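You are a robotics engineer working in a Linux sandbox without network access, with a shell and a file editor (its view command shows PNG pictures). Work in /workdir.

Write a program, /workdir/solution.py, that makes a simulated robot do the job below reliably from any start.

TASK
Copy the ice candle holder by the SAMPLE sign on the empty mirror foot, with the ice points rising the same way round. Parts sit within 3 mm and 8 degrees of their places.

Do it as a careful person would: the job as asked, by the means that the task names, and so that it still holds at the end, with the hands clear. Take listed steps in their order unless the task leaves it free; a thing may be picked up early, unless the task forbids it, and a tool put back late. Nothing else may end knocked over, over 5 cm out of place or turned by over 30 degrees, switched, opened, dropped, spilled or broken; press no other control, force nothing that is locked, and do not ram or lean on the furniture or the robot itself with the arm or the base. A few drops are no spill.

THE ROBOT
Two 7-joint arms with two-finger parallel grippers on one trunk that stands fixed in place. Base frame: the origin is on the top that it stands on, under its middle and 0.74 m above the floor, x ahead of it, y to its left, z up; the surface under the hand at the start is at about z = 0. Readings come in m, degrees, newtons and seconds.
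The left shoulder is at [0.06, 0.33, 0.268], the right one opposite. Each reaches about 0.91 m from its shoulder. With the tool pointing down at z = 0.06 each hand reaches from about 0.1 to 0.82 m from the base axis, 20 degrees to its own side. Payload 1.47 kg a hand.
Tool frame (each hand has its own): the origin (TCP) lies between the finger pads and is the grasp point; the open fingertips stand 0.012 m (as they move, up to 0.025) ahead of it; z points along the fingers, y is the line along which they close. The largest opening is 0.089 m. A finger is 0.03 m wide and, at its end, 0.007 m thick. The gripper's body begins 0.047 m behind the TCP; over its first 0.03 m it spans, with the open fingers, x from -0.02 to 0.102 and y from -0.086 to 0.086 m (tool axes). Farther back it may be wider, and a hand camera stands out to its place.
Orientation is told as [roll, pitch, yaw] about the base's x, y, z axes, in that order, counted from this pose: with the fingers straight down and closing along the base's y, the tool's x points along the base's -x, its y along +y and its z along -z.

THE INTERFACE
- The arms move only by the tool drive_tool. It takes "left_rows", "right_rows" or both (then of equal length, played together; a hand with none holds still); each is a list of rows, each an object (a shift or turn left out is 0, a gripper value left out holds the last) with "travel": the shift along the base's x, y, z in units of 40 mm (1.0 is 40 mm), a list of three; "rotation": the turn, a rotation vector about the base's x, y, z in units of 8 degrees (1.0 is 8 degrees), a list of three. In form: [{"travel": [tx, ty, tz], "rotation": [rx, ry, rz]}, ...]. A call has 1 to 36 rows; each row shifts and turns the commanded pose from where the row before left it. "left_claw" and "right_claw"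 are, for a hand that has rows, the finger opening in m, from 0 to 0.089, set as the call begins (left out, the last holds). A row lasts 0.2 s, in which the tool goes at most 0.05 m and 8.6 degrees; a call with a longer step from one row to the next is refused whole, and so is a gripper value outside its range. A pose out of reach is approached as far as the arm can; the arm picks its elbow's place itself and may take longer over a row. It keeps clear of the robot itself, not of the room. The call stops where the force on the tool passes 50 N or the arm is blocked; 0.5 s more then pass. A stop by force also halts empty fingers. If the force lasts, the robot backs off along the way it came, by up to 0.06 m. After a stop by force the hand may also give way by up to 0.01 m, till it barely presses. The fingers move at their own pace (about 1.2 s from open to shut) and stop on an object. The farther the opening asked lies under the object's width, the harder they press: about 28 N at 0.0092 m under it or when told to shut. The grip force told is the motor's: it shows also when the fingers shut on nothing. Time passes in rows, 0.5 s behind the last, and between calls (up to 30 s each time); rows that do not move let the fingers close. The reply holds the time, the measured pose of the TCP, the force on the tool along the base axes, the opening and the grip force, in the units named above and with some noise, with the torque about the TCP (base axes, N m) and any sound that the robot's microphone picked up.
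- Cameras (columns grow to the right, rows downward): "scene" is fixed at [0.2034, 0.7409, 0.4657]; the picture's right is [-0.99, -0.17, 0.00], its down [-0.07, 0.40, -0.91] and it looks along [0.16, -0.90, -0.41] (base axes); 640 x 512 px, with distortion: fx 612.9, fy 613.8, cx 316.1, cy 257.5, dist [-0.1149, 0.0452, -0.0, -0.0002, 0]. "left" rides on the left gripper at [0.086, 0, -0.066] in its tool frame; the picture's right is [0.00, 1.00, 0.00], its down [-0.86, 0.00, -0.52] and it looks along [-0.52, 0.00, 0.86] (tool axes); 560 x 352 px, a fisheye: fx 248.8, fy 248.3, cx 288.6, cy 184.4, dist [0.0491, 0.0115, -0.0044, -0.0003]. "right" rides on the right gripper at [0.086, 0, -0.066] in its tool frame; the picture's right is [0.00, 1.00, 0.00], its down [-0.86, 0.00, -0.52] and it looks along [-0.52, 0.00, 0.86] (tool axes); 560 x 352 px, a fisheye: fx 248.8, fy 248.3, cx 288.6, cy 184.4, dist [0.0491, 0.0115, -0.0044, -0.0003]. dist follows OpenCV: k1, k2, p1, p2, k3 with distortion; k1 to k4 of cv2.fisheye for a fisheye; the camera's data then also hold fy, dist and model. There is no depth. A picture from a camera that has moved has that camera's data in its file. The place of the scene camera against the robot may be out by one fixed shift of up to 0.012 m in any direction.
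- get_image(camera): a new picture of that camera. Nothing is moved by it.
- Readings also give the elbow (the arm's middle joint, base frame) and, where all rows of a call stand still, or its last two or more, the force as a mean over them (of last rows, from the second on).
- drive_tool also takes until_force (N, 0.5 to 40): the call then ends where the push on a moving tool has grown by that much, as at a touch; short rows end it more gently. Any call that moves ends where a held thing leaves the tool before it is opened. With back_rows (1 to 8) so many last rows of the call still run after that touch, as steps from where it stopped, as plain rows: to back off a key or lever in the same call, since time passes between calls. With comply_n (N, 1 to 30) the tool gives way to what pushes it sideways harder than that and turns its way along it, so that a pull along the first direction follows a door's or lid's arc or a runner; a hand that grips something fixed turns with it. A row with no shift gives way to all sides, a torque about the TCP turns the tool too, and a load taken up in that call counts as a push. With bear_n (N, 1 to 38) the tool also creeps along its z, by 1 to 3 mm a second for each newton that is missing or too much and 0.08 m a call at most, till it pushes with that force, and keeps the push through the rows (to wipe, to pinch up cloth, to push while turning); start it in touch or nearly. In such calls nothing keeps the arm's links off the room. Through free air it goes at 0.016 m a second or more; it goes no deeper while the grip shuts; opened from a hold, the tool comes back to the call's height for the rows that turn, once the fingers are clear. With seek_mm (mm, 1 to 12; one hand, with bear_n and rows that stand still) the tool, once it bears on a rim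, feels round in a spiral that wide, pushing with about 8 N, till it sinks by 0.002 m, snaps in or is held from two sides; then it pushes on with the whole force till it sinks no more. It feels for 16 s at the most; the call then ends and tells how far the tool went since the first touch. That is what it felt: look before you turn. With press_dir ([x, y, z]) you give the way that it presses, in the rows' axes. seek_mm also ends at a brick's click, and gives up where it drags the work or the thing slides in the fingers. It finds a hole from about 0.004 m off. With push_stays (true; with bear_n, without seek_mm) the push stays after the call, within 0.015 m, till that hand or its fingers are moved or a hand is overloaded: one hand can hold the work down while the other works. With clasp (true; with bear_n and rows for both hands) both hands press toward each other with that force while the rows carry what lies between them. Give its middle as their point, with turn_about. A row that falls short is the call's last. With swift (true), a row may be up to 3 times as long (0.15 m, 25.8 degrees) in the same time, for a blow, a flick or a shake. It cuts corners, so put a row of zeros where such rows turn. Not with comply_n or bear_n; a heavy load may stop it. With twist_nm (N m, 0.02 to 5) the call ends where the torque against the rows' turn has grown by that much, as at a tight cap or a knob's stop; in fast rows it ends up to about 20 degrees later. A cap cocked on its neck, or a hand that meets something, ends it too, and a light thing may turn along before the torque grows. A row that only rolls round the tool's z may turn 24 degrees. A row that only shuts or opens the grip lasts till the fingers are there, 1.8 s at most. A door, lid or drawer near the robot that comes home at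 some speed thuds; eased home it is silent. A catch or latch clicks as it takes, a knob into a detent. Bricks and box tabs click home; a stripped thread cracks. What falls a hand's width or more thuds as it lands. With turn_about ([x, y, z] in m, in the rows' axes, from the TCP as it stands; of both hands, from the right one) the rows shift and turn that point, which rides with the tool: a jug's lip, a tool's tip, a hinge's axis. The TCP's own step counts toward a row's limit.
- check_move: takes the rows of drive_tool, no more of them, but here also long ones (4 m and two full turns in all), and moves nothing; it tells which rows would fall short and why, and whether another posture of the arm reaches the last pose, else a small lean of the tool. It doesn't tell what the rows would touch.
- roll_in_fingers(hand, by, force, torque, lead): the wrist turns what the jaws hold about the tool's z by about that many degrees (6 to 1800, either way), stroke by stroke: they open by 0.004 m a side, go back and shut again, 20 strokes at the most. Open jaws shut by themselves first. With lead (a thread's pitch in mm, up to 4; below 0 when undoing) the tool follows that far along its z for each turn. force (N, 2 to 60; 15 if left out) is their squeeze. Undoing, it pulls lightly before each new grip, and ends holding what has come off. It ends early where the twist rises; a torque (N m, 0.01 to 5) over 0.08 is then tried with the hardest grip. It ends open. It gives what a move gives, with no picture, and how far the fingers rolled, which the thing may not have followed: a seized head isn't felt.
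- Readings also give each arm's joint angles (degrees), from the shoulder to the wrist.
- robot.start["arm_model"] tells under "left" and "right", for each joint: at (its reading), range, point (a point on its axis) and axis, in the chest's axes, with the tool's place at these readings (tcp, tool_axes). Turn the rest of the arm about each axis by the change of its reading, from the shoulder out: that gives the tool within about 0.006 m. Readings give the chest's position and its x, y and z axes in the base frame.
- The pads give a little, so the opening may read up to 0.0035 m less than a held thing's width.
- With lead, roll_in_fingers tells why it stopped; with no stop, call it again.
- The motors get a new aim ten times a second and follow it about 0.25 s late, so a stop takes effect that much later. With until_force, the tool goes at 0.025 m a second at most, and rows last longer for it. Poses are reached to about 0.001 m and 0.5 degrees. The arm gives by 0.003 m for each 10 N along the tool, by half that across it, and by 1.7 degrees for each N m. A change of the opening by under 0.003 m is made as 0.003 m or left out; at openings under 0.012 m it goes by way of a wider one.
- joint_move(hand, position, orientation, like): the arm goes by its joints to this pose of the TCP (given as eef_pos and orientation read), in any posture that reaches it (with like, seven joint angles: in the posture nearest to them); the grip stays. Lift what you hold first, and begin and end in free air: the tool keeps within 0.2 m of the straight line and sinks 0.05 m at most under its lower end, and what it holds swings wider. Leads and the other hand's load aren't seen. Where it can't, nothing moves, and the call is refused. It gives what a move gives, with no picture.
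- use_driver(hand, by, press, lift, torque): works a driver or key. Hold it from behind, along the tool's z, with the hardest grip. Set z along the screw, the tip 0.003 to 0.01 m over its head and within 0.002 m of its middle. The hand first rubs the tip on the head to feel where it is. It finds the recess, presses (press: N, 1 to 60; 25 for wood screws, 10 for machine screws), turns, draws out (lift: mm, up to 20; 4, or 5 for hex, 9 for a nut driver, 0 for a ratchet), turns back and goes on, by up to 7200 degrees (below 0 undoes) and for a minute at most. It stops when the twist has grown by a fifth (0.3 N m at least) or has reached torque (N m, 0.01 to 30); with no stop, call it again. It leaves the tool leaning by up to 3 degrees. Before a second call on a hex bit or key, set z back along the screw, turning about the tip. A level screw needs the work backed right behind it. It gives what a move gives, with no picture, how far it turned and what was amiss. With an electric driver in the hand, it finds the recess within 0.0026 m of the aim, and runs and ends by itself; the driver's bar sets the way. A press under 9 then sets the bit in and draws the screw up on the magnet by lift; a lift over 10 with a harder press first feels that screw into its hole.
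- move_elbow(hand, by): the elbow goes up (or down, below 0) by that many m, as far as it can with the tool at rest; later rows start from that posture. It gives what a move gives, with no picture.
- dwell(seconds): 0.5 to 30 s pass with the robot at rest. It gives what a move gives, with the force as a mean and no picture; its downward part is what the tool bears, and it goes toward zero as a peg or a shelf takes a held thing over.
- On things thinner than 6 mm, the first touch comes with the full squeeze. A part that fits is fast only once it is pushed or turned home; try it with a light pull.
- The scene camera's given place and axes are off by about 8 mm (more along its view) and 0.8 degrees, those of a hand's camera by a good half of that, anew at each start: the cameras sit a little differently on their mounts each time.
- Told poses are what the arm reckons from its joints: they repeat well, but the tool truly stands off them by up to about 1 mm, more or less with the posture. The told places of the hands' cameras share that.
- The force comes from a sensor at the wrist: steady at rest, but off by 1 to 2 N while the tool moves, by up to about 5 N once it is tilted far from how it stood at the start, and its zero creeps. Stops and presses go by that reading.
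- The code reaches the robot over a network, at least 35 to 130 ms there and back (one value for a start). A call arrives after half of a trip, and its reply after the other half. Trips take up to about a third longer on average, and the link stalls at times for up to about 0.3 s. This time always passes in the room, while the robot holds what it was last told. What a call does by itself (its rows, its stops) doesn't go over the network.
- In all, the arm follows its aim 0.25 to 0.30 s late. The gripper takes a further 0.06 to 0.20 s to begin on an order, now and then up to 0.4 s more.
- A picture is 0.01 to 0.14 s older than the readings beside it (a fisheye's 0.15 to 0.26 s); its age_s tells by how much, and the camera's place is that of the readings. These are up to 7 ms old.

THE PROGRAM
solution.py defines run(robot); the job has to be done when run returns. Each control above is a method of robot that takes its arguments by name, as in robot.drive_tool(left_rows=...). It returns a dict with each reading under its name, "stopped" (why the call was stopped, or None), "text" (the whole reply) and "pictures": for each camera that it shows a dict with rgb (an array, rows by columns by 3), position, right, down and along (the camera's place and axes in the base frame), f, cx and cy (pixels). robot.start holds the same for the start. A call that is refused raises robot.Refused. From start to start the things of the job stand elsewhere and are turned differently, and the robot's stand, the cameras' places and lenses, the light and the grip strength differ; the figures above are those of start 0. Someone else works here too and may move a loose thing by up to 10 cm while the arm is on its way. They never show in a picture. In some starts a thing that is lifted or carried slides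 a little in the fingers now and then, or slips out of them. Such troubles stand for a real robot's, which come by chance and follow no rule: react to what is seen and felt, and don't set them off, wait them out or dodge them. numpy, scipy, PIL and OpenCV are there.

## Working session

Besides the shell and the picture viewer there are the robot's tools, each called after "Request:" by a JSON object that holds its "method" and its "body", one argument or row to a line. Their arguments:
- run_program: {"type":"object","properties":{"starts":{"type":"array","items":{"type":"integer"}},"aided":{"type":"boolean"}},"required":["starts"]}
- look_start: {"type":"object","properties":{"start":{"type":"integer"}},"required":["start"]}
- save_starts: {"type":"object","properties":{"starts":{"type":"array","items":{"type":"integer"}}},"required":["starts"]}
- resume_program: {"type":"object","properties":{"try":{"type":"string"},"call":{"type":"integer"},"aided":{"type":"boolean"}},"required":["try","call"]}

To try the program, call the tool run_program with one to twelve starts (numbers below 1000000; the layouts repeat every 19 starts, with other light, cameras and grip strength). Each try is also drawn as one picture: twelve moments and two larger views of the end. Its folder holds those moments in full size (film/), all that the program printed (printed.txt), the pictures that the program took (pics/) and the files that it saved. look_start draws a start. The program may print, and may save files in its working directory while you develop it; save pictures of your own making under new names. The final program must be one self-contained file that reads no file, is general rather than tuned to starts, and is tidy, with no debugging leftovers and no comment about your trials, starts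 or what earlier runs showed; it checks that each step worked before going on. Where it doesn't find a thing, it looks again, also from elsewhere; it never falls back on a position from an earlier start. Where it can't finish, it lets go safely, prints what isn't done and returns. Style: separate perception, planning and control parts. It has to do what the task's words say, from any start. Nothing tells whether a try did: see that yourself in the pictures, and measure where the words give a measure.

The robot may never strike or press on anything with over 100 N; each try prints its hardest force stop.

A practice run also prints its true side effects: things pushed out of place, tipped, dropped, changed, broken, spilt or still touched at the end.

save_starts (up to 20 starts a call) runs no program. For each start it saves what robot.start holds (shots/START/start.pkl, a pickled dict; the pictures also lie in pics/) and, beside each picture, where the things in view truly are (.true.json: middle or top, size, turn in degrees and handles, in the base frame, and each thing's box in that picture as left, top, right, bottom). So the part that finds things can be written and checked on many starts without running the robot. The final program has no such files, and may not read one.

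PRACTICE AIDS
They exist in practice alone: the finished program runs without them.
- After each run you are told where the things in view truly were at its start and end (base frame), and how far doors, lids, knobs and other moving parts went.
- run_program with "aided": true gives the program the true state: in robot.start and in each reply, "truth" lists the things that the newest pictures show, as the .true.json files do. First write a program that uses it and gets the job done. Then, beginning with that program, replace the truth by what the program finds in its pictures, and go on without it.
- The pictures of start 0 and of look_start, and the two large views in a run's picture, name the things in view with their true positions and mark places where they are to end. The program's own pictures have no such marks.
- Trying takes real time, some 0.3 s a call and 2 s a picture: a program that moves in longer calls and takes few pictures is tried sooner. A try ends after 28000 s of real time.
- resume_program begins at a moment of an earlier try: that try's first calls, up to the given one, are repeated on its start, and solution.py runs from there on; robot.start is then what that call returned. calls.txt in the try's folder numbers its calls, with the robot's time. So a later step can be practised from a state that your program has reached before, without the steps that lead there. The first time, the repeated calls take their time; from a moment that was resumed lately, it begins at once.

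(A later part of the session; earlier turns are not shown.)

```bash
cd /workdir && ls && wc -l src/*.py && cat src/10_models.py
```

```text
dev
pics
runs
shots
solution.py
src
start0
v
  360 src/10_models.py
  692 src/20_perception.py
  405 src/30_planning.py
  330 src/40_control.py
  144 src/50_job.py
 1931 total
"""Copy the sample ice candle holder onto the empty mirror foot.

The file has five parts: models (geometry of the parts and of the hand), perception,
planning, control, and the job that ties them together.
Lengths are in metres and angles in radians; a pose is a 4 x 4 matrix in the base frame.
"""
from collections import Counter
from contextlib import suppress
from dataclasses import dataclass, replace
from itertools import product

import cv2
import numpy as np
from scipy import ndimage
from scipy.optimize import least_squares
from scipy.spatial import cKDTree
from scipy.spatial.transform import Rotation

# ======================================================================================
# Models
# ======================================================================================

DEG = np.pi / 180
SIXTH = np.pi / 3
X, Y, Z = np.eye(3)
HANDS = ("left", "right")
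SIDE = {"left": 1, "right": -1}
OTHER = {"left": "right", "right": "left"}

BOARD_TOP = 0.008
RACK_SIZE = (0.17, 0.05, 0.015)
RACK_FLOOR = 0.004
RACK_POCKETS = (-0.06, 0.0, 0.06)
STAND_SIZE = (0.06, 0.06, 0.02)
SIGN_SIZE = (0.072, 0.032, 0.028)

POINT_WIDTH = 0.020
POINT_RADIUS = POINT_WIDTH / np.sqrt(3)
POINT_TIP = 0.012
POINT_LENGTHS = (0.042, 0.054, 0.066, 0.078, 0.090, 0.102)
POINT_COLOURS = ("clear", "teal") * 3

FOOT_RADIUS = 0.068
MIRROR_TOP = 0.0105
SOCKET_RING = 0.048
SOCKET_TOP = 0.0202
TUBE_TOP = 0.0245

CUP_HEIGHT = 0.061
PEG_LENGTH = 0.013
BOWL_RADIUS = 0.0228
BOWL_BORE = 0.0205
BOWL_BOTTOM = 0.0476
BOWL_FLOOR = 0.0505

LIGHT_RADIUS = 0.019
WAX_RADIUS = 0.018
LIGHT_BODY = 0.018
LIGHT_HEIGHT = 0.039

WIDEST = 0.089
TOOL_DOWN = np.diag([-1.0, 1.0, -1.0])
COLUMN_RADIUS = 0.066
UPPER_ARM = 0.298
FOREARM = 0.351
FOREARM_KINK = 12.75 * DEG
WRIST_BACK = 0.247
WRIST_OFFSET = 0.076
WRIST_RADIUS = 0.08


class Trouble(Exception):
    """A step did not work; the message tells why."""


def note(*values):
    pass


def unit(v):
    return v / (np.linalg.norm(v, axis=-1, keepdims=True) + 1e-12)


def wrap(angle, period=2 * np.pi):
    return (angle + period / 2) % period - period / 2


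def turn(vector):
    return Rotation.from_rotvec(vector).as_matrix()


def turn_vector(matrix):
    return Rotation.from_matrix(matrix).as_rotvec()


def turn_between(a, b):
    """The rotation vector of the shortest turn that takes direction a to direction b."""
    axis = np.cross(a, b)
    return unit(axis) * np.arctan2(np.linalg.norm(axis), a @ b)


def pose_of(position=(0, 0, 0), rotation=np.eye(3)):
    position, rotation = np.asarray(position, float), np.asarray(rotation, float)
    pose = np.zeros(np.broadcast_shapes(position.shape[:-1], rotation.shape[:-2]) + (4, 4))
    pose[..., :3, :3], pose[..., :3, 3], pose[..., 3, 3] = rotation, position, 1
    return pose


def upright(position, yaw=0.0):
    return pose_of(position, turn(yaw * Z))


def inverse(pose):
    return pose_of(-pose[:3, :3].T @ pose[:3, 3], pose[:3, :3].T)


def to_world(pose, points):
    return np.asarray(points) @ pose[:3, :3].T + pose[:3, 3]


def to_local(pose, points):
    return (np.asarray(points) - pose[:3, 3]) @ pose[:3, :3]


def shifted(pose, shift):
    return pose_of(pose[:3, 3] + shift, pose[:3, :3])


def nudged(pose, change, frame):
    """The pose after a shift and a turn (six numbers, or rows of six) given in a frame."""
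    change = np.asarray(change, float)
    return frame @ pose_of(change[..., :3], turn(change[..., 3:])) @ inverse(frame) @ pose


def yaw_of(pose):
    return np.arctan2(pose[1, 0], pose[0, 0])


def tilt_of(pose):
    return np.arccos(np.clip(pose[2, 2], -1, 1))


def flat_distance(a, b):
    return np.linalg.norm(np.asarray(a)[..., :2] - np.asarray(b)[..., :2], axis=-1)


def circle(radius, height, sides):
    """Corners of a regular polygon that has a flat facing along x."""
    angle = (np.arange(sides) - 0.5) * 2 * np.pi / sides
    return np.column_stack([radius * np.cos(angle), radius * np.sin(angle), np.full(sides, height)])


def pieces(start, end, step=0.006):
    """Cut segments of equal length into short ones: middles, half vectors, parent index."""
    count = max(1, round(np.linalg.norm(end[0] - start[0]) / step))
    share = ((np.arange(count) + 0.5) / count)[None, :, None]
    middle = start[:, None] * (1 - share) + end[:, None] * share
    parent = np.repeat(np.arange(len(start)), count)
    return middle.reshape(-1, 3), (end - start)[parent] / (2 * count), parent


SMOOTH, CREASE, RIDGE, BEHIND_GLASS = range(4)


@dataclass
class Edges:
    """Short pieces of a model's edges, each with the normals of the two faces at it.

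    A SMOOTH edge shows only as outline, a CREASE also as a step in shade, a RIDGE is a narrow rim
    that shows as a bright line, and an edge BEHIND_GLASS shows through its own body.
    """
    middle: np.ndarray
    half: np.ndarray
    normals: np.ndarray
    kind: np.ndarray

    @classmethod
    def between(cls, start, end, first, second, kind):
        middle, half, parent = pieces(start, end)
        return cls(middle, half, np.stack([first, second], 1)[parent], np.full(len(parent), kind))

    @classmethod
    def loop(cls, corners, kind, facing=Z):
        """A closed line on a surface that faces a given way."""
        normals = np.broadcast_to(facing, corners.shape)
        return cls.between(corners, np.roll(corners, -1, 0), normals, normals, kind)

    @classmethod
    def joined(cls, groups):
        return cls(*(np.concatenate(arrays) for arrays in zip(*(vars(g).values() for g in groups))))

    @classmethod
    def lathe(cls, profile, sides, rings=CREASE):
        """The edges of a convex body with this profile of (radius, height), bottom first."""
        corners = [circle(radius, height, sides) for radius, height in profile]
        along = np.roll(circle(1, 0, sides), -1, 0) - circle(1, 0, sides)
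        walls = [unit(np.cross(along, high - low)) for low, high in zip(corners, corners[1:])]
        faces = [np.tile(-Z, (sides, 1)), *walls, np.tile(Z, (sides, 1))]
        groups = [cls.between(ring, np.roll(ring, -1, 0), faces[i], faces[i + 1], rings)
                  for i, ring in enumerate(corners) if profile[i][0] > 0]
        groups += [cls.between(low, high, wall, np.roll(wall, 1, 0), CREASE if sides == 6 else SMOOTH)
                   for low, high, wall in zip(corners, corners[1:], walls)]
        return cls.joined(groups)


class Shape:
    """A body round its z axis, with its origin in the middle of its bottom.

    grip_band is the range of heights by which it can be held; hollow is the radius and floor of a recess.
    """

    def __init__(self, profile, sides, edges, grip_band=None, hollow=(0, np.inf)):
        self.radii, self.heights = np.array(profile).T
        self.sides, self.edges, self.grip_band, self.hollow = sides, edges, grip_band, hollow
        self.length, self.radius = self.heights[-1], self.radii.max()
        self.centre = Z * self.length / 2
        self.surface = self._surface()

    def _surface(self, step=0.003):
        outline = np.column_stack([np.r_[0, self.radii, 0], np.r_[0, self.heights, self.length]])
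        points = []
        for low, high in zip(outline, outline[1:]):
            for radius, height in np.linspace(low, high, int(np.linalg.norm(high - low) / step) + 1, False):
                ring = circle(radius, height, self.sides)
                points.append(ring)
                if self.sides == 6:
                    points.append(pieces(ring, np.roll(ring, -1, 0))[0])
        return np.vstack(points)

    def depth(self, points, filled=False):
        """About how deep points (in the body's frame) lie inside it, or in its filled recess; below zero outside."""
        x, y, z = np.moveaxis(points, -1, 0)
        distance = np.hypot(x, y)
        if self.sides == 6:
            distance = distance * np.cos(wrap(np.arctan2(y, x), SIXTH)) / np.cos(SIXTH / 2)
        sideways = np.interp(z, self.heights, self.radii) - distance
        from_recess = np.inf if filled else np.maximum(distance - self.hollow[0], self.hollow[1] - z)
        return np.minimum(np.minimum(sideways, from_recess), np.minimum(z, self.length - z))


def point_shape(length):
    """A six-sided glass shaft with a blunt tip; the edges of its base are broken."""
    shoulder, base = (POINT_RADIUS, length - POINT_TIP), circle(POINT_RADIUS, 0.0007, 6)
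    edges = Edges.joined([Edges.lathe([(POINT_RADIUS, 0.0007), shoulder, (0, length + 0.0013)], 6),
                          Edges.loop(base, BEHIND_GLASS, -unit((base + np.roll(base, -1, 0)) * [1, 1, 0]))])
    return Shape([(POINT_RADIUS, 0), shoulder, (0.0011, length)], 6, edges, (0, length - POINT_TIP))


def cup_shape():
    """A glass stem on a peg under a metal bowl, whose wall mirrors its surroundings and gives no outline."""
    stem = [(0.010, PEG_LENGTH), (0.0132, 0.0225), (0.0132, 0.038), (0.009, BOWL_BOTTOM - 1e-4)]
    profile = [(0.006, 0), (0.006, PEG_LENGTH - 1e-4), *stem, (BOWL_RADIUS, BOWL_BOTTOM), (BOWL_RADIUS, CUP_HEIGHT)]
    lip = [(BOWL_RADIUS, CUP_HEIGHT - 0.0005), (BOWL_RADIUS, CUP_HEIGHT)]
    edges = Edges.joined([Edges.lathe(stem, 24, SMOOTH), Edges.lathe(lip, 40, SMOOTH),
                          Edges.loop(circle((BOWL_RADIUS + BOWL_BORE) / 2, CUP_HEIGHT, 40), RIDGE),
                          Edges.loop(circle(BOWL_BORE, BOWL_FLOOR, 40), CREASE),
                          Edges.loop(circle(BOWL_RADIUS, BOWL_BOTTOM, 40), CREASE, circle(1, 0, 40))])
    return Shape(profile, 32, edges, (BOWL_BOTTOM, CUP_HEIGHT), (BOWL_BORE, BOWL_FLOOR))


def light_shape():
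    flame = [(0.002, LIGHT_BODY + 1e-4), (0.004, 0.027), (0, LIGHT_HEIGHT)]
    profile = [(LIGHT_RADIUS, 0), (LIGHT_RADIUS, LIGHT_BODY), *flame]
    edges = Edges.lathe([(LIGHT_RADIUS, 0), (WAX_RADIUS, LIGHT_BODY)], 32)
    return Shape(profile, 32, edges, (0, LIGHT_BODY))


def socket_pose(index):
    """Where a seated ice point stands, in the foot's frame."""
    return upright(turn(index * SIXTH * Z) @ [SOCKET_RING, 0, MIRROR_TOP], index * SIXTH)


def foot_shape():
    rim = circle(0.012 / np.cos(SIXTH / 2), SOCKET_TOP - MIRROR_TOP, 6)
    loops = [to_world(socket_pose(i), rim) for i in range(6)]
    loops += [circle(0.0086, TUBE_TOP, 16), circle(0.0662, MIRROR_TOP, 60)]
    edges = Edges.joined([Edges.loop(corners, RIDGE) for corners in loops])
    profile = [(FOOT_RADIUS, 0), (FOOT_RADIUS, MIRROR_TOP), (0.061, SOCKET_TOP),
               (0.011, SOCKET_TOP + 1e-4), (0.010, TUBE_TOP)]
    return Shape(profile, 72, edges)


@dataclass(eq=False)
class Thing:
    """A thing of the job; its pose is None as long as its place is not known."""
    name: str
    shape: Shape
    colour: str
    pose: np.ndarray = None
    seat: np.ndarray = None
    seat_depth: float = 0.0
    seated: bool = False

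    @property
    def centre(self):
        return to_world(self.pose, self.shape.centre)

    @property
    def surface(self):
        return to_world(self.pose, self.shape.surface)

    @property
    def is_point(self):
        return self.shape.sides == 6


@dataclass
class Block:
    """A box that stands on the board or the table."""
    pose: np.ndarray
    size: tuple

    def covers(self, points, margin=0.0):
        flat = (np.asarray(points)[..., :2] - self.pose[:2, 3]) @ self.pose[:2, :2]
        return np.all(np.abs(flat) < np.array(self.size[:2]) / 2 + margin, axis=-1)

    @property
    def top_corners(self):
        signs = np.array([[1, 1, 2], [-1, 1, 2], [-1, -1, 2], [1, -1, 2]])
        return to_world(self.pose, signs * self.size / 2)

    @property
    def surface(self):
        axes = [np.linspace(-0.5, 0.5, int(side / 0.004) + 2) for side in self.size]
        grid = np.stack(np.meshgrid(*axes), -1).reshape(-1, 3)
        outer = (np.abs(grid[:, :2]).max(1) > 0.499) | (grid[:, 2] > 0.499)
        return to_world(self.pose, (grid[outer] + Z / 2) * self.size)


def finger_reach(opening):
    """How far the fingertips stand ahead of the TCP; they swing forward as they close."""
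    return np.sqrt(0.055 ** 2 - (0.0355 - (WIDEST - opening) / 2) ** 2) - 0.030


def pad_frame(opening):
    """The middle of the pads' grip, in the tool frame."""
    return pose_of((finger_reach(opening) - 0.008) * Z)


def hand_boxes(opening):
    """The hand as boxes (low corner, high corner) in the tool frame, the fingers first."""
    finger = np.array([[[-0.016, 0.000, -0.045], [0.016, 0.007, 0.000]],
                       [[-0.010, 0.000, -0.045], [0.010, 0.012, -0.008]],
                       [[-0.016, 0.000, -0.058], [0.016, 0.018, -0.038]],
                       [[-0.016, -0.008, -0.076], [0.016, 0.034, -0.052]],
                       [[-0.012, 0.000, -0.110], [0.012, 0.043, -0.066]]])
    finger = finger + [0, opening / 2, finger_reach(opening)]
    fingers = np.stack([finger, np.sort(finger * [1, -1, 1], axis=1)], 1).reshape(-1, 2, 3)
    body = [[[-0.022, -0.054, -0.077], [0.026, 0.054, -0.047]],
            [[-0.040, -0.054, -0.160], [0.040, 0.054, -0.072]],
            [[-0.058, -0.020, -0.125], [0.000, 0.020, -0.075]],
            [[0.070, -0.016, -0.100], [0.116, 0.016, -0.056]],
            [[0.030, -0.008, -0.130], [0.090, 0.008, -0.078]],
            [[-0.052, -0.056, -0.290], [0.052, 0.056, -0.150]]]
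    return np.vstack([fingers, body])


FINGER_BOXES = 10
```

```bash
cd /workdir && cat src/30_planning.py
```

```text
# ======================================================================================
# Planning
# ======================================================================================

CLEAR_HEIGHT = 0.137
PAD_HALF = 0.015
RELEASE_GAP = 0.008
CAMERA_PLACE = np.array([0.086, 0, -0.066])
WORK_AREA = (0.66, 0.58)


def split_turn(tool):
    """A tool's orientation as a yaw and the lean (a rotation vector) that follows it."""
    lean = turn_between(-Z, tool[:3, 2])
    yaw = yaw_of(turn(-lean) @ tool[:3, :3] @ TOOL_DOWN)
    return yaw, turn(-yaw * Z) @ lean


def tool_pose(position, yaw, lean=(0, 0, 0)):
    return pose_of(position, turn(yaw * Z) @ turn(lean) @ TOOL_DOWN)


class Reach:
    """Paths for one arm: round its own column, and the way round that its wrist can wind."""

    def __init__(self, shoulder, side):
        self.column, self.height, self.side = np.array([*shoulder[:2], 0]), shoulder[2], side

    def coordinates(self, tool, near=np.pi):
        """Bearing, radius, height, winding of the wrist (its range is 0 to 2 pi) and lean."""
        x, y, z = tool[:3, 3] - self.column
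        yaw, lean = split_turn(tool)
        bearing = np.arctan2(y, x)
        return np.r_[bearing, np.hypot(x, y), z, near + wrap(self.side * (yaw - bearing) - near), lean]

    def tool(self, coordinates):
        bearing, radius, height, winding = coordinates[:4]
        position = self.column + [radius * np.cos(bearing), radius * np.sin(bearing), height]
        return tool_pose(position, bearing + self.side * winding, coordinates[4:])

    def path(self, start, wrist, waypoints, stride, sweep):
        """Poses through the waypoints, at most a stride and a sweep apart."""
        poses, here = [start], self.coordinates(start, wrist + np.pi)
        for waypoint in waypoints:
            there = self.coordinates(waypoint, here[3])
            if abs(there[3] - here[3]) > 25 * DEG:
                there = self.coordinates(waypoint)
            probe = np.array([self.tool(each) for each in np.linspace(here, there, 9)])
            longest = np.linalg.norm(np.diff(probe[:, :3, 3], axis=0), axis=1).max()
            turns = Rotation.from_matrix(probe[:, :3, :3])
            count = int(8.1 * max(longest / stride, (turns[1:] * turns[:-1].inv()).magnitude().max() / sweep)) + 1
            poses += [self.tool(each) for each in np.linspace(here, there, count + 1)[1:]]
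            here = there
        return poses

    def posture(self, tool):
        """With the elbow up: the wrist's place, its distance from the shoulder, its bend and its winding."""
        wrist = hub = to_world(tool, -WRIST_BACK * Z)
        for _ in range(3):
            arm = wrist - self.column - self.height * Z
            span, outward = np.linalg.norm(arm), unit((hub - self.column) * [1, 1, 0])
            cosine = (FOREARM ** 2 + span ** 2 - UPPER_ARM ** 2) / (2 * FOREARM * span)
            pitch = np.arctan2(arm[2], arm @ outward) - np.arccos(min(cosine, 1)) - FOREARM_KINK
            across = unit((np.cos(pitch) * outward + np.sin(pitch) * Z) @ tool[:3, :2])
            wrist = hub - WRIST_OFFSET * tool[:3, :2] @ across
        bend = tool[:3, 2] @ (np.sin(pitch) * outward - np.cos(pitch) * Z)
        return wrist, span, bend, np.arctan2(across[1], across[0])

    def strain(self, tool, room):
        """A cost for poses near the ends of the arm's range, or in which it comes near the robot or the things."""
        wrist, span, bend, winding = self.posture(tool)
        if room.tree.query(wrist, distance_upper_bound=WRIST_RADIUS)[0] < WRIST_RADIUS or wrist[2] < WRIST_RADIUS:
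            return np.inf
        if not in_work_area(tool):
            return np.inf
        body = np.vstack([wrist, to_world(tool, [-0.1 * Z, -WRIST_BACK * Z, CAMERA_PLACE])])
        crowding = min(flat_distance(body, column).min() for column in room.scene.columns)
        return (span + 3 * ramp(span, 0.54, 0.65) + 3 * ramp(-bend, -0.35, 0.1) + 4 * ramp(-crowding, -0.2, -0.1) ** 2
                + ramp(abs(winding), 100 * DEG, 175 * DEG) ** 2 * (2 + 4 * ramp(-span, -0.3, -0.18))
                + np.interp(-self.side * body[2, 1], (0.03, 0.12, 0.6), (0, 0.5, 8)))


def hand_corners(opening):
    picks = np.array(list(product((0, 1), repeat=3)))
    return hand_boxes(opening)[:, picks, np.arange(3)].reshape(-1, 3)


def fingertip_corners(opening):
    return hand_corners(opening)[:16]


def in_work_area(tool, corners=hand_corners(WIDEST)):
    """Whether the whole hand is over the near part of the table, away from the walls round it."""
    return np.all(np.abs(to_world(tool, corners)[:, :2]) < WORK_AREA)


def box_distance(points, boxes):
    """The least signed distance from any of the points to any of the boxes."""
    least = np.inf
    for low, high in boxes:
        excess = np.maximum(low - points, points - high)
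        outside = np.sqrt((np.maximum(excess, 0) ** 2).sum(1))
        least = min(least, np.where(outside > 0, outside, excess.max(1)).min(initial=np.inf))
    return least


class Room:
    """The free space round the things, the named parts aside."""

    AMPLE = 0.012

    def __init__(self, scene, *without):
        self.scene = scene
        self.cloud = scene.obstacles(*without)
        self.tree = cKDTree(self.cloud)

    def clearance(self, tool, opening):
        """The gap between the hand and the things (AMPLE at most); below zero if it meets the ground."""
        boxes, corners = hand_boxes(opening), to_world(tool, hand_corners(opening))
        above = corners[:, 2] - self.scene.ground(corners)
        if above.min() < 0.001 or above[8 * FINGER_BOXES:].min() < 0.008:
            return -1.0
        if not self.scene.off_robot(corners[corners[:, 2] < 0.1]).all():
            return -1.0
        points = to_local(tool, self.cloud[self.cloud[:, 2] > corners[:, 2].min() - self.AMPLE])
        low, high = boxes.min((0, 1)) - self.AMPLE, boxes.max((0, 1)) + self.AMPLE
        points = points[np.all((points > low) & (points < high), axis=1)]
        fingers = box_distance(points[np.abs(points[:, 0]) < 0.03], boxes[:FINGER_BOXES])
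        body = box_distance(points[points[:, 2] < -0.03], boxes[FINGER_BOXES:])
        return min(fingers, body - 0.004, self.AMPLE)

    def free_spots(self, near, count=4):
        """Level places with room round them, to set a part down on that comes from near by."""
        spots = GRID[::3, ::3, 0].reshape(-1, 3).copy()
        spots = spots[(spots[:, 0] > 0.24) & (spots[:, 0] < 0.54) & (np.abs(spots[:, 1]) < 0.32)]
        board = self.scene.board
        spots = spots[(board.covers(spots, -0.03) | ~board.covers(spots, 0.04)) & (flat_distance(spots, near) > 0.04)]
        spots[:, 2] = self.scene.ground(spots)
        room = cKDTree(self.cloud[self.cloud[:, 2] > BOARD_TOP + 0.001, :2]).query(spots[:, :2])[0]
        merit = np.minimum(room, 0.06) + 0.015 * board.covers(spots) - 0.04 * flat_distance(spots, near)
        merit[room < 0.03] = -np.inf
        for column in self.scene.columns:
            merit[flat_distance(spots, column) < 0.25] = -np.inf
        chosen = []
        while len(chosen) < count and np.isfinite(merit.max()):
            chosen.append(spots[merit.argmax()])
            merit[flat_distance(spots, chosen[-1]) < 0.08] = -np.inf
        return chosen


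def tightness(clearance):
    return 4 * (1 - clearance / Room.AMPLE) ** 3


def raised(tool, opening, load=None):
    """The pose straight above this one in which the hand and its load clear everything."""
    points = hand_corners(opening) if load is None else np.vstack([hand_corners(opening), load])
    return shifted(tool, max(CLEAR_HEIGHT - to_world(tool, points)[:, 2].min(), 0) * Z)


def survey_poses(side, attempt):
    """Tool poses from which one hand's camera sees its half of the table; others at each attempt."""
    lookouts = ((0.22, 0.12, 10), (0.20, 0.03, 80), (0.38, 0.0, 90), (0.34, 0.25, 110),
                (0.32, 0.14, 180), (0.52, 0.14, 190), (0.38, 0.37, 240))
    shift = np.array([0.015, 0.02, -0.012]) * (attempt % 3)
    return [tool_pose(([x, y, 0.3] + shift) * [1, side, 1], side * (yaw + 8 * (attempt % 4)) * DEG, 15 * DEG * Y)
            @ pose_of(-CAMERA_PLACE) for x, y, yaw in lookouts]


def inspection_poses(centre, reach):
    """Tool poses from which the camera sees the holder from three sides."""
    bearing = reach.coordinates(pose_of(centre, TOOL_DOWN))[0]
    return [tool_pose([*centre[:2], 0.165], bearing + winding * DEG) @ pose_of(0.02 * X) for winding in (60, 180, 300)]


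def side_views(point, tool):
    """Tool poses near this one from which the camera sees a point from another direction."""
    level = tool_pose(point * [1, 1, 0], split_turn(tool)[0])
    poses = sorted((level @ pose_of([-0.04, sideways, 0]) for sideways in (0.06, -0.06)), key=lambda p: abs(p[1, 3]))
    poses += [tool @ pose_of([0, sideways, -0.1]) for sideways in (0.05, -0.05, 0)]
    return [raised(pose, WIDEST) for pose in poses]


def showing_poses(room, reach, tool, load):
    """Poses level with this one, best first, in which the camera sees the load before bare ground."""
    rays = unit(load[::5] - CAMERA_PLACE) @ tool[:3, :3].T

    def cost(pose):
        behind = cKDTree(unit(room.cloud[::3] - to_world(pose, CAMERA_PLACE)))
        clutter = np.mean(behind.query(rays, distance_upper_bound=0.07)[0] < 0.07)
        over_sample = flat_distance(pose[:3, 3], room.scene.sample[:3, 3]) < 0.1
        return 3 * clutter + over_sample + 2 * flat_distance(pose[:3, 3], tool[:3, 3]) + 0.5 * reach.strain(pose, room)

    poses = [shifted(tool, (x, y, 0)) for x, y in product(np.arange(-5, 6) * 0.03, repeat=2)]
    costs = np.array([cost(pose) for pose in poses])
    return [poses[i] for i in np.argsort(costs)[:12:3] if np.isfinite(costs[i])]


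@dataclass
class Grasp:
    """The tool's pose in the part's frame, the width held and the opening before."""
    pose: np.ndarray
    width: float
    opening: float
    cost: float

    @property
    def lowest(self):
        """How near the fingers come to the plane of the part's bottom."""
        return to_world(self.pose, fingertip_corners(self.width))[:, 2].min()


def held_length(shape, pose, width):
    """The length over which the pads touch a part."""
    heights = np.arange(*shape.grip_band, 0.0005)
    x, _, z = to_local(pose, heights[:, None] * Z).T
    return 0.0005 * np.sum((np.abs(x) < PAD_HALF) & (z < finger_reach(width)) & (z > finger_reach(width) - 0.04))


def grips_from_above(part):
    """Ways to take an upright part: across its flats, the hand leaning more or less along the pads."""
    shape = part.shape
    width = POINT_WIDTH if part.is_point else 2 * shape.radius
    if part.is_point:
        yaws, leans, depths = (np.arange(6) + 0.5) * SIXTH, (0, 15, -15, 30, -30, 45, -45), (0.022, 0.017, 0.013)
    else:
        yaws, leans = np.arange(24) * 15 * DEG, (0, 20, -20)
        depths = (0.013,) if shape.grip_band[0] > 0 else (0.009, 0.013)
    for yaw, lean, depth in product(yaws, np.array(leans) * DEG, depths):
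        pose = tool_pose((shape.grip_band[1] - depth) * Z, yaw, lean * Y)
        slide = 0.6 * PAD_HALF * np.sin(lean)
        yield pose @ pose_of([-slide, 0, -finger_reach(width)]), width, abs(lean) * (2.5 if part.is_point else 8)


def grips_from_the_side(part, scene):
    """Ways to take a lying part: pads level, the hand leaning along it, fingertips near the ground."""
    shape, axis = part.shape, part.pose[:3, 2]
    level = np.cross(Z, axis) @ part.pose[:3, :3]
    roll = np.arctan2(level[1], level[0]) - np.pi / 2
    if part.is_point:
        roll -= wrap(roll, SIXTH / 2)
    across_flats = part.is_point and abs(wrap(roll + np.pi / 2, SIXTH)) < DEG
    width = POINT_WIDTH if across_flats else 2 * shape.radius
    heights = np.arange(shape.grip_band[0] + 0.007, shape.grip_band[1], 0.005)
    for yaw, lean, height in product((roll, roll + np.pi), np.arange(-120, 121, 10) * DEG, heights):
        pose = tool_pose(height * Z, yaw, lean * Y)
        down = part.pose[:3, :3] @ pose[:3, 2]
        if down[2] > -0.45:
            continue
        tool = part.pose @ pose @ pose_of(-finger_reach(width) * Z)
        tips = to_world(tool, fingertip_corners(width + 0.008))
        floor = np.maximum(scene.ground(tips), to_world(part.pose, height * Z)[2] - 0.9 * shape.radius)
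        up = unit(np.cross(axis, tool[:3, 1]))
        tool = shifted(tool, up / up[2] * (0.0015 - (tips[:, 2] - floor).min()))
        yield inverse(part.pose) @ tool, width, 0.0


def find_grasps(part, room):
    """All grasps with which the open hand fits round the part where it is."""
    grasps = []
    for pose, width, cost in grips_from_above(part) if is_upright(part) else grips_from_the_side(part, room.scene):
        length = held_length(part.shape, pose, width)
        if length < (0.009 if part.is_point else 0.006):
            continue
        if box_distance(to_local(pose, part.shape.surface), hand_boxes(width)[6:]) < 0.002:
            continue
        cost += 80 * max(0.02 - length, 0) + 2 * (1 + (part.pose @ pose)[2, 2])
        choices = []
        for gap, penalty in ((0.018, 0), (0.010, 0.4), (0.005, 1.2)):
            clearance = room.clearance(part.pose @ pose, width + gap)
            if clearance > 0.0005:
                choices.append(Grasp(pose, width, width + gap, cost + penalty + tightness(clearance)))
            if clearance > 0.008 or clearance < -0.007:
                break
        if choices:
            grasps.append(min(choices, key=lambda grasp: grasp.cost))
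    return sorted(grasps, key=lambda grasp: grasp.cost)


def blockers(scene, part):
    """The loose neighbours that keep the hand from a part, the worst first."""
    near = [other for other in scene.parts if other in scene.others(part) and not other.seated
            and flat_distance(other.centre, part.centre) < 0.15]
    most = len(find_grasps(part, Room(scene, part, *near)))
    left = {other: len(find_grasps(part, Room(scene, part, *set(near) - {other}))) for other in near}
    return sorted((other for other in near if left[other] < most), key=left.get)


def is_upright(part):
    return tilt_of(part.pose) < 40 * DEG


SEAT, STAND, LAY = "seat", "stand", "lay"


@dataclass
class Transfer:
    """One part taken with one grasp to its seat, or to a free spot to stand or lie there."""
    part: Thing
    hand: str
    grasp: Grasp
    origin: np.ndarray
    goal: np.ndarray
    purpose: str
    cost: float

    @property
    def load(self):
        """Points on the held part, in the tool frame."""
        return to_local(self.grasp.pose, self.part.shape.surface)

    def lifted(self, pose):
        """The tool's pose that holds the part high above this pose of it."""
        return raised(pose @ self.grasp.pose, self.grasp.width, self.load)

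    def way_there(self):
        pick = self.origin @ self.grasp.pose
        return [raised(pick, WIDEST), pick]

    def way_on(self):
        return [self.lifted(self.origin), self.lifted(self.goal), self.goal @ self.grasp.pose]

    def likeness(self):
        """Keys that transfers of a part share if they begin or end in a like posture, or have the same purpose."""
        ends = [(self.hand, end, *np.rint(tool[:2, 3] / 0.1), *np.rint(3 * tool[:2, 2]), *np.rint(tool[:2, 1]))
                for end, tool in enumerate((self.origin @ self.grasp.pose, self.goal @ self.grasp.pose))]
        return [(self.part.name, key) for key in (*ends, self.purpose)]


def goals_for(scene, part, grasp, purpose, spots):
    """The poses in which a part may be let go from this grasp."""
    if purpose == SEAT:
        if grasp.lowest < part.seat_depth + (-0.003 if part is scene.light else 0.002):
            return []
        count = 6 if part.is_point else 24
        return [scene.seat_pose(part) @ upright((0, 0, 0), k * 2 * np.pi / count) for k in range(count)]
    if purpose == STAND:
        return [upright(spot, yaw) for spot in spots for yaw in np.arange(12) * 30 * DEG if grasp.lowest > 0.003]
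    roll = np.pi - np.arctan2(part.pose[2, 1], part.pose[2, 0])
    roll -= wrap(roll, SIXTH) * part.is_point
    return [shifted(pose, spot) @ upright((0, 0, 0), roll) for spot in spots for pose in resting_poses(part)[1:25:2]]


def cost_of_raising(room, part, reaches):
    """What it will cost to take a lying part with the hand leaning over its top, so as to stand it up."""
    yaw, place = np.arctan2(part.pose[1, 2], part.pose[0, 2]), part.centre + 0.022 * Z
    tools = (tool_pose(place, yaw, 60 * DEG * Y), tool_pose(place, yaw + np.pi, -30 * DEG * Y))
    return 4 + min(10, *(2 * tightness(room.clearance(tool, 2 * part.shape.radius + 0.01)) + reach.strain(tool, room)
                         for tool in tools for reach in reaches.values()))


def plan_transfers(room, part, grasps, purpose, reaches):
    """Transfers that seat the part, stand it up or lay it elsewhere."""
    scene, spots = room.scene, room.free_spots(part.centre)
    transfers, known, later, used = [], {}, {}, 0
    for grasp in grasps:
        pick = part.pose @ grasp.pose
        at_pick = {hand: reach.strain(pick, room) for hand, reach in reaches.items()}
        drop = max(part.seat_depth + 0.002 - grasp.lowest, 0) * (purpose == SEAT)
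        before = len(transfers)
        for goal in goals_for(scene, part, grasp, purpose, spots):
            place = shifted(goal @ grasp.pose, drop * Z)
            key = np.rint(place * 1000).astype(int).tobytes()
            if key not in known:
                clearance = room.clearance(place, grasp.width + RELEASE_GAP)
                fits = clearance > (0.0015 if purpose == SEAT else 0.005)
                known[key] = {hand: tightness(clearance) + 2 * (1 + place[2, 2]) + reach.strain(place, room)
                              for hand, reach in reaches.items() if fits}
            if purpose == LAY and goal.tobytes() not in later:
                later[goal.tobytes()] = cost_of_raising(room, replace(part, pose=goal), reaches)
            way = 2 * flat_distance(pick[:3, 3], place[:3, 3]) + 0.1 * (1 - pick[:3, 1] @ place[:3, 1])
            for hand, at_place in known[key].items():
                cost = grasp.cost + at_pick[hand] + at_place + way + later.get(goal.tobytes(), 0)
                if np.isfinite(cost):
                    transfers.append(Transfer(part, hand, grasp, part.pose, goal, purpose, cost))
        used += len(transfers) > before
        if used == 90:
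            break
    return transfers


def next_try(touches, tool):
    """The sideways offset at which to try a seat next, given the offsets and heights of the misses so far.

    Distances are least sure along the camera's view, so the search begins and spreads that way; it goes on
    from the spot where the part slid deepest.
    """
    axes = turn(split_turn(tool)[0] * Z)
    spots = 0.0011 * np.array([(i + (j + 1) % 2 / 2, 0.87 * j, 0) for i, j in product(range(-5, 6), repeat=2)]) @ axes.T
    centre = 0.0005 * axes[:, 0]
    if touches:
        offsets, heights = (np.array(values) for values in zip(*touches))
        spots = spots[cKDTree(offsets).query(spots)[0] > 0.0006]
        if np.ptp(heights) > 0.0007:
            centre += 1.3 * (offsets[heights.argmin()] - centre)
    return spots[np.linalg.norm((spots - centre) @ axes * [0.7, 1, 0] - 0.0001 * X, axis=1).argmin()]


def purposes_for(scene, part):
    """What may be done with a part, in groups, the best first. A cup is not stood up on its narrow peg."""
    if is_upright(part):
        return [[SEAT], [STAND]]
    return [[SEAT if part is scene.cup else STAND, LAY]]
```

```bash
cd /workdir && cat src/40_control.py
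```

```text
# ======================================================================================
# Control
# ======================================================================================

def rows_along(poses):
    return [{"travel": ((b - a)[:3, 3] / 0.04).tolist(),
             "rotation": (turn_vector(b[:3, :3] @ a[:3, :3].T) / (8 * DEG)).tolist()}
            for a, b in zip(poses, poses[1:])]


class Arm:
    """One arm with its gripper and its camera."""

    def __init__(self, robot, readings, hand):
        self.robot, self.readings, self.hand = robot, readings, hand
        shoulder = np.add(robot.start["chest position"], robot.start["arm_model"][hand]["point"][0])
        self.reach = Reach(shoulder, SIDE[hand])
        self.camera = Camera()
        self.rest = self.reach.tool([SIDE[hand] * 28 * DEG, 0.36, 0.33, np.pi, 0, 0, 0])
        self.aim, self.aim_readings = self.tool, 1

    def reading(self, name):
        return np.asarray(self.readings[f"{self.hand}_{name}"], float)

    @property
    def tool(self):
        turned = Rotation.from_euler("xyz", self.reading("orientation"), degrees=True)
        return pose_of(self.reading("eef_pos"), turned.as_matrix() @ TOOL_DOWN)

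    @property
    def opening(self):
        return float(self.reading("grip_width"))

    def is_at(self, pose, distance=0.002, angle=1.2 * DEG):
        error = inverse(pose) @ self.tool
        return np.linalg.norm(error[:3, 3]) < distance and np.linalg.norm(turn_vector(error[:3, :3])) < angle

    def track(self, aim, stopped):
        """Rows count from the commanded pose, round which the tool comes to rest: average the readings."""
        self.aim_readings = min(self.aim_readings + 1, 5) if self.is_at(aim) and not stopped else 1
        error = inverse(aim) @ self.tool
        self.aim = nudged(aim, np.r_[error[:3, 3], turn_vector(error[:3, :3])] / self.aim_readings, aim)

    def path(self, waypoints, stride, sweep):
        return self.reach.path(self.aim, self.reading("joint angles")[6] * DEG, waypoints, stride, sweep)

    def play(self, rows, opening=None, **options):
        """Play rows; returns whether they were stopped."""
        if opening is not None:
            options[f"{self.hand}_claw"] = float(np.clip(opening, 0, WIDEST))
        for first in range(0, len(rows), 36):
            try:
                reply = self.robot.drive_tool(**{f"{self.hand}_rows": rows[first:first + 36]}, **options)
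            except self.robot.Refused as refusal:
                raise Trouble(f"a move was refused ({refusal})") from None
            self.readings.update(reply)
            if reply["stopped"]:
                note("stopped", reply["stopped"][:110] * ("as much as was asked" not in reply["stopped"]), self.reading("wrist_force"), self.reading("wrist_torque"))
                return True
        return False

    def drive(self, waypoints, stride, sweep, **options):
        stopped = self.play(rows_along(self.path(waypoints, stride, sweep)) + [{}] * 2, **options)
        self.track(waypoints[-1], stopped)
        return stopped

    def can_follow(self, waypoints):
        poses = self.path(waypoints, 0.12, 35 * DEG)
        if not all(in_work_area(pose) for pose in poses[1:]):
            note("check area")
            return False
        rows = rows_along(poses)
        try:
            text = self.robot.check_move(**{f"{self.hand}_rows": rows})["text"]
            if "fall short" in text:
                note("check", self.hand, len(rows), text[:130])
            return "fall short" not in text
        except self.robot.Refused as refusal:
            note("check refused", str(refusal))
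            return False

    def move(self, *waypoints, stride=0.045, opening=None):
        """Go through the waypoints and come to rest; returns whether the last one was reached."""
        stopped = self.drive(waypoints, stride, 8 * DEG, opening=opening)
        if not stopped and not self.is_at(waypoints[-1]):
            note("short", (self.tool - waypoints[-1])[:3, 3] * 1000, self.reading("wrist_force"), self.readings["text"][:200])
            stopped = self.drive(waypoints[-1:], stride, 8 * DEG)
            note("moved again", (self.tool - waypoints[-1])[:3, 3] * 1000, self.reading("joint angles"), self.reading("wrist_force"), self.readings["text"][:200])
        return not stopped and self.is_at(waypoints[-1], 0.005, 2.5 * DEG)

    def go(self, *waypoints, **options):
        if not self.move(*waypoints, **options):
            raise Trouble(f"the {self.hand} arm was stopped on its way")

    def feel(self, target, stride, force):
        """Go to a pose unless the hand or its load touches something; returns whether it did."""
        return self.drive([target], stride, 2 * DEG, until_force=force)

    def set_opening(self, opening):
        self.play([{}] * 3, opening)
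        for _ in range(4):
            before = self.opening
            self.play([{}])
            if abs(self.opening - before) < 0.0005:
                break

    def look(self):
        picture = self.robot.get_image(camera=self.hand)["pictures"][self.hand]
        return View(picture, self.camera, self.tool, self.opening)

    def rise(self):
        target = raised(self.aim, self.opening)
        if not self.is_at(target, 0.003):
            self.move(target, stride=0.02)

    def raise_elbow(self):
        """Bring the elbow back over the line from shoulder to hand, from which it drifts in long moves."""
        outward = unit((to_world(self.aim, -WRIST_BACK * Z) - self.reach.column) * [1, 1, 0])
        if abs((self.reading("elbow") - self.reach.column) @ np.cross(Z, outward)) > 0.08:
            note("elbow", self.hand, self.reading("elbow"), self.reading("joint angles"))
            with suppress(self.robot.Refused):
                self.readings.update(self.robot.move_elbow(hand=self.hand, by=0.2))
            note("elbow now", self.reading("elbow"), self.reading("joint angles"), (self.tool - self.aim)[:3, 3] * 1000)
            self.track(self.aim, True)

    def park(self):
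        if not self.is_at(self.rest, 0.02, 10 * DEG):
            self.rise()
            self.move(self.rest)
            self.raise_elbow()


class Handling:
    """Carries out one transfer, and checks each step by sight and touch."""

    def __init__(self, arm, scene, transfer):
        self.arm, self.scene, self.transfer, self.part = arm, scene, transfer, transfer.part
        self.gripped = None

    @property
    def grasp(self):
        return self.transfer.grasp

    @property
    def holding(self):
        return self.gripped is not None and self.arm.opening > self.gripped - 0.005

    @property
    def load(self):
        return replace(self.part, pose=self.arm.aim @ inverse(self.grasp.pose))

    def perform(self):
        self.approach()
        self.take()
        if self.transfer.purpose == SEAT:
            self.insert()
        else:
            self.set_down()

    def has_room(self, tool, opening):
        return Room(self.scene, self.part).clearance(tool, opening) > -0.001

    def relocate(self, views):
        self.scene.watch(views[-1])
        self.part.pose = self.transfer.origin = locate_closely(self.part, views, self.scene.others(self.part))

    def hover(self):
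        """The tool's pose with the fingertips just above the part."""
        tool = self.part.pose @ self.grasp.pose
        tips = to_world(tool, fingertip_corners(self.grasp.opening))
        return shifted(tool, (self.part.surface[:, 2].max() + 0.006 - tips[:, 2].min()) * Z)

    def approach(self):
        """Bring the open hand over the part, looking at it from two sides on the way."""
        arm, way = self.arm, self.transfer.way_there()
        lookout = next((pose for pose in side_views(self.part.centre, way[-1]) if arm.can_follow([pose, *way])), way[0])
        arm.go(lookout, opening=WIDEST)
        views = [arm.look()]
        self.relocate(views)
        arm.go(self.transfer.way_there()[0], opening=self.grasp.opening)
        arm.go(self.hover(), stride=0.02)
        self.relocate(views + [arm.look()])
        if not self.has_room(shifted(self.part.pose @ self.grasp.pose, 0.002 * Z), self.grasp.opening):
            raise Trouble(f"there is no room for the fingers at the {self.part.name}")

    def close_on(self, pose):
        """Bring the open fingers round the part, taken to be in this pose, and close them."""
        arm, tool = self.arm, pose @ self.grasp.pose
        if arm.feel(tool, 0.004, 4) and not arm.is_at(tool, 0.004, 2 * DEG):
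            raise Trouble(f"the fingers met something at the {self.part.name}")
        held = inverse(arm.tool) @ pose
        self.grasp.pose = inverse(pose_of(held[:3, 3] * [1, 0, 1], self.grasp.pose[:3, :3].T))
        arm.set_opening(self.grasp.width - 0.011)
        note("grip", arm.opening, self.grasp.width, (arm.tool - tool)[:3, 3] * 1000, arm.reading("wrist_force"))

    def square_up(self):
        """A point that is not gripped flat keeps the fingers apart: grip anew, turned one way or else the other."""
        twist = SIXTH / 2 - np.arccos(min(self.arm.opening / (2 * POINT_RADIUS), 1))
        for way in (1, -1):
            if self.arm.opening > POINT_WIDTH + 0.0007:
                self.arm.set_opening(self.grasp.opening)
                self.close_on(self.part.pose @ upright((0, 0, 0), way * twist))

    def take(self):
        arm = self.arm
        arm.go(self.hover(), stride=0.01)
        self.close_on(self.part.pose)
        if self.part.is_point and is_upright(self.part):
            self.square_up()
        if not -0.0045 < arm.opening - self.grasp.width < 0.004:
            arm.set_opening(self.grasp.opening)
            raise Trouble(f"the fingers did not close on the {self.part.name}")
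        self.gripped, self.part.pose = arm.opening, None

    def check_hold(self):
        if not self.holding:
            raise Trouble(f"the {self.part.name} slipped out of the fingers")

    def bring(self, target, stride):
        """Move with the part and make sure that it came along."""
        arrived = self.arm.move(target, stride=stride)
        self.check_hold()
        if not arrived:
            raise Trouble(f"the arm was stopped with the {self.part.name}")

    def over_goal(self, height):
        return shifted(self.transfer.goal @ self.grasp.pose, height * Z)

    def find_load(self, view):
        self.grasp.pose = inverse(locate_in_hand(self.part, inverse(self.grasp.pose), view))
        view.held = (self.part.name, inverse(self.grasp.pose))

    def find_goal(self):
        """Look where the goal is. Only the cup and the tea light show well enough before the mirror to be found too."""
        view, scene, transfer = self.arm.look(), self.scene, self.transfer
        if not self.part.is_point:
            self.find_load(view)
        if transfer.purpose == SEAT:
            on_foot = inverse(scene.foot.pose) @ transfer.goal
            scene.follow_foot([view], [self.load])
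            transfer.goal = scene.foot.pose @ on_foot
        else:
            scene.watch(view)

    def carry(self):
        """Lift the part, see before bare ground how it sits in the fingers, and take it over its goal."""
        arm, transfer = self.arm, self.transfer
        self.bring(transfer.lifted(self.load.pose), 0.015)
        way = transfer.way_on()[1:]
        stages = showing_poses(Room(self.scene, self.part), arm.reach, way[0], transfer.load)
        self.bring(next((pose for pose in stages if arm.can_follow([pose, *way])), way[0]), 0.03)
        self.find_load(arm.look())
        if not self.has_room(self.over_goal(0.005), self.grasp.width + RELEASE_GAP):
            raise Trouble(f"the {self.part.name} has turned too far in the fingers")
        self.bring(transfer.lifted(transfer.goal), 0.03)

    def come_down(self, height):
        """Bring the part to a height over its goal; returns whether it got there without a touch."""
        self.carry()
        self.find_goal()
        touched = self.arm.feel(self.over_goal(height), 0.005, 5)
        self.check_hold()
        if not touched:
            self.find_goal()
        return not touched

    def lower(self, offset, force, stride=0.001):
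        """Lower the part till it touches; returns how far it then is above its goal."""
        self.arm.feel(shifted(self.over_goal(-0.003), offset), stride, force)
        self.check_hold()
        note("down", (self.arm.tool - self.over_goal(0))[:3, 3] @ turn(split_turn(self.arm.aim)[0] * Z) * 1000)
        return (self.arm.tool - self.over_goal(0))[2, 3]

    def feel_in(self, tries):
        """Lower the part into its seat; where it lands on the rim, try a little beside."""
        depth, touches = self.part.seat_depth, []
        for _ in range(tries):
            offset = next_try(touches, self.arm.aim)
            self.arm.feel(shifted(self.over_goal(depth + 0.004), offset), 0.003, 4)
            height = self.lower(offset, 6)
            if 0.003 < height < (depth - 0.001 if self.part.is_point else depth / 2):
                height = self.lower(offset, 8)
            if height < depth / 2:
                return True
            if height > depth + 0.003:
                break
            touches.append((offset, height))
            self.bring(shifted(self.arm.aim, max(depth + 0.004 - height, 0.002) * Z), 0.005)
        return False

    def is_home(self):
        """Whether the part is in its seat; the cup and the tea light could also come down beside it."""
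        if self.part.is_point:
            return True
        self.find_load(self.arm.look())
        error = inverse(self.transfer.goal) @ self.load.pose
        note("home?", error[:3, 3] * 1000, tilt_of(error) / DEG)
        return np.all(np.abs(error[:3, 3]) < (0.005, 0.005, 0.007)) and tilt_of(error) < 8 * DEG

    def insert(self):
        """Seat the part; if it does not go in, begin again from above and search more widely."""
        for tries in (3, 7, 14):
            if self.come_down(self.part.seat_depth + 0.010) and self.feel_in(tries) and self.is_home():
                break
        else:
            raise Trouble(f"the {self.part.name} does not go into its seat")
        self.part.seated = True
        view = self.let_go()
        self.scene.follow_foot([view])
        self.scene.watch(view)

    def set_down(self):
        if not any(self.come_down(0.008) and self.lower(np.zeros(3), 3) < 0.006 for _ in range(3)):
            raise Trouble(f"the {self.part.name} met something on its way down")
        self.scene.watch(self.let_go())

    def divert(self, goal):
        """Take the part to another goal and lower it there till it rests."""
        self.transfer = replace(self.transfer, origin=self.load.pose, goal=goal, purpose=STAND)
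        for pose in self.transfer.way_on()[:2]:
            self.bring(pose, 0.02)
        self.lower(np.zeros(3), 3, stride=0.004)

    def let_go(self):
        self.arm.set_opening(self.arm.opening + RELEASE_GAP)
        self.gripped, self.part.pose = None, self.transfer.goal
        self.arm.rise()
        return self.arm.look()
```

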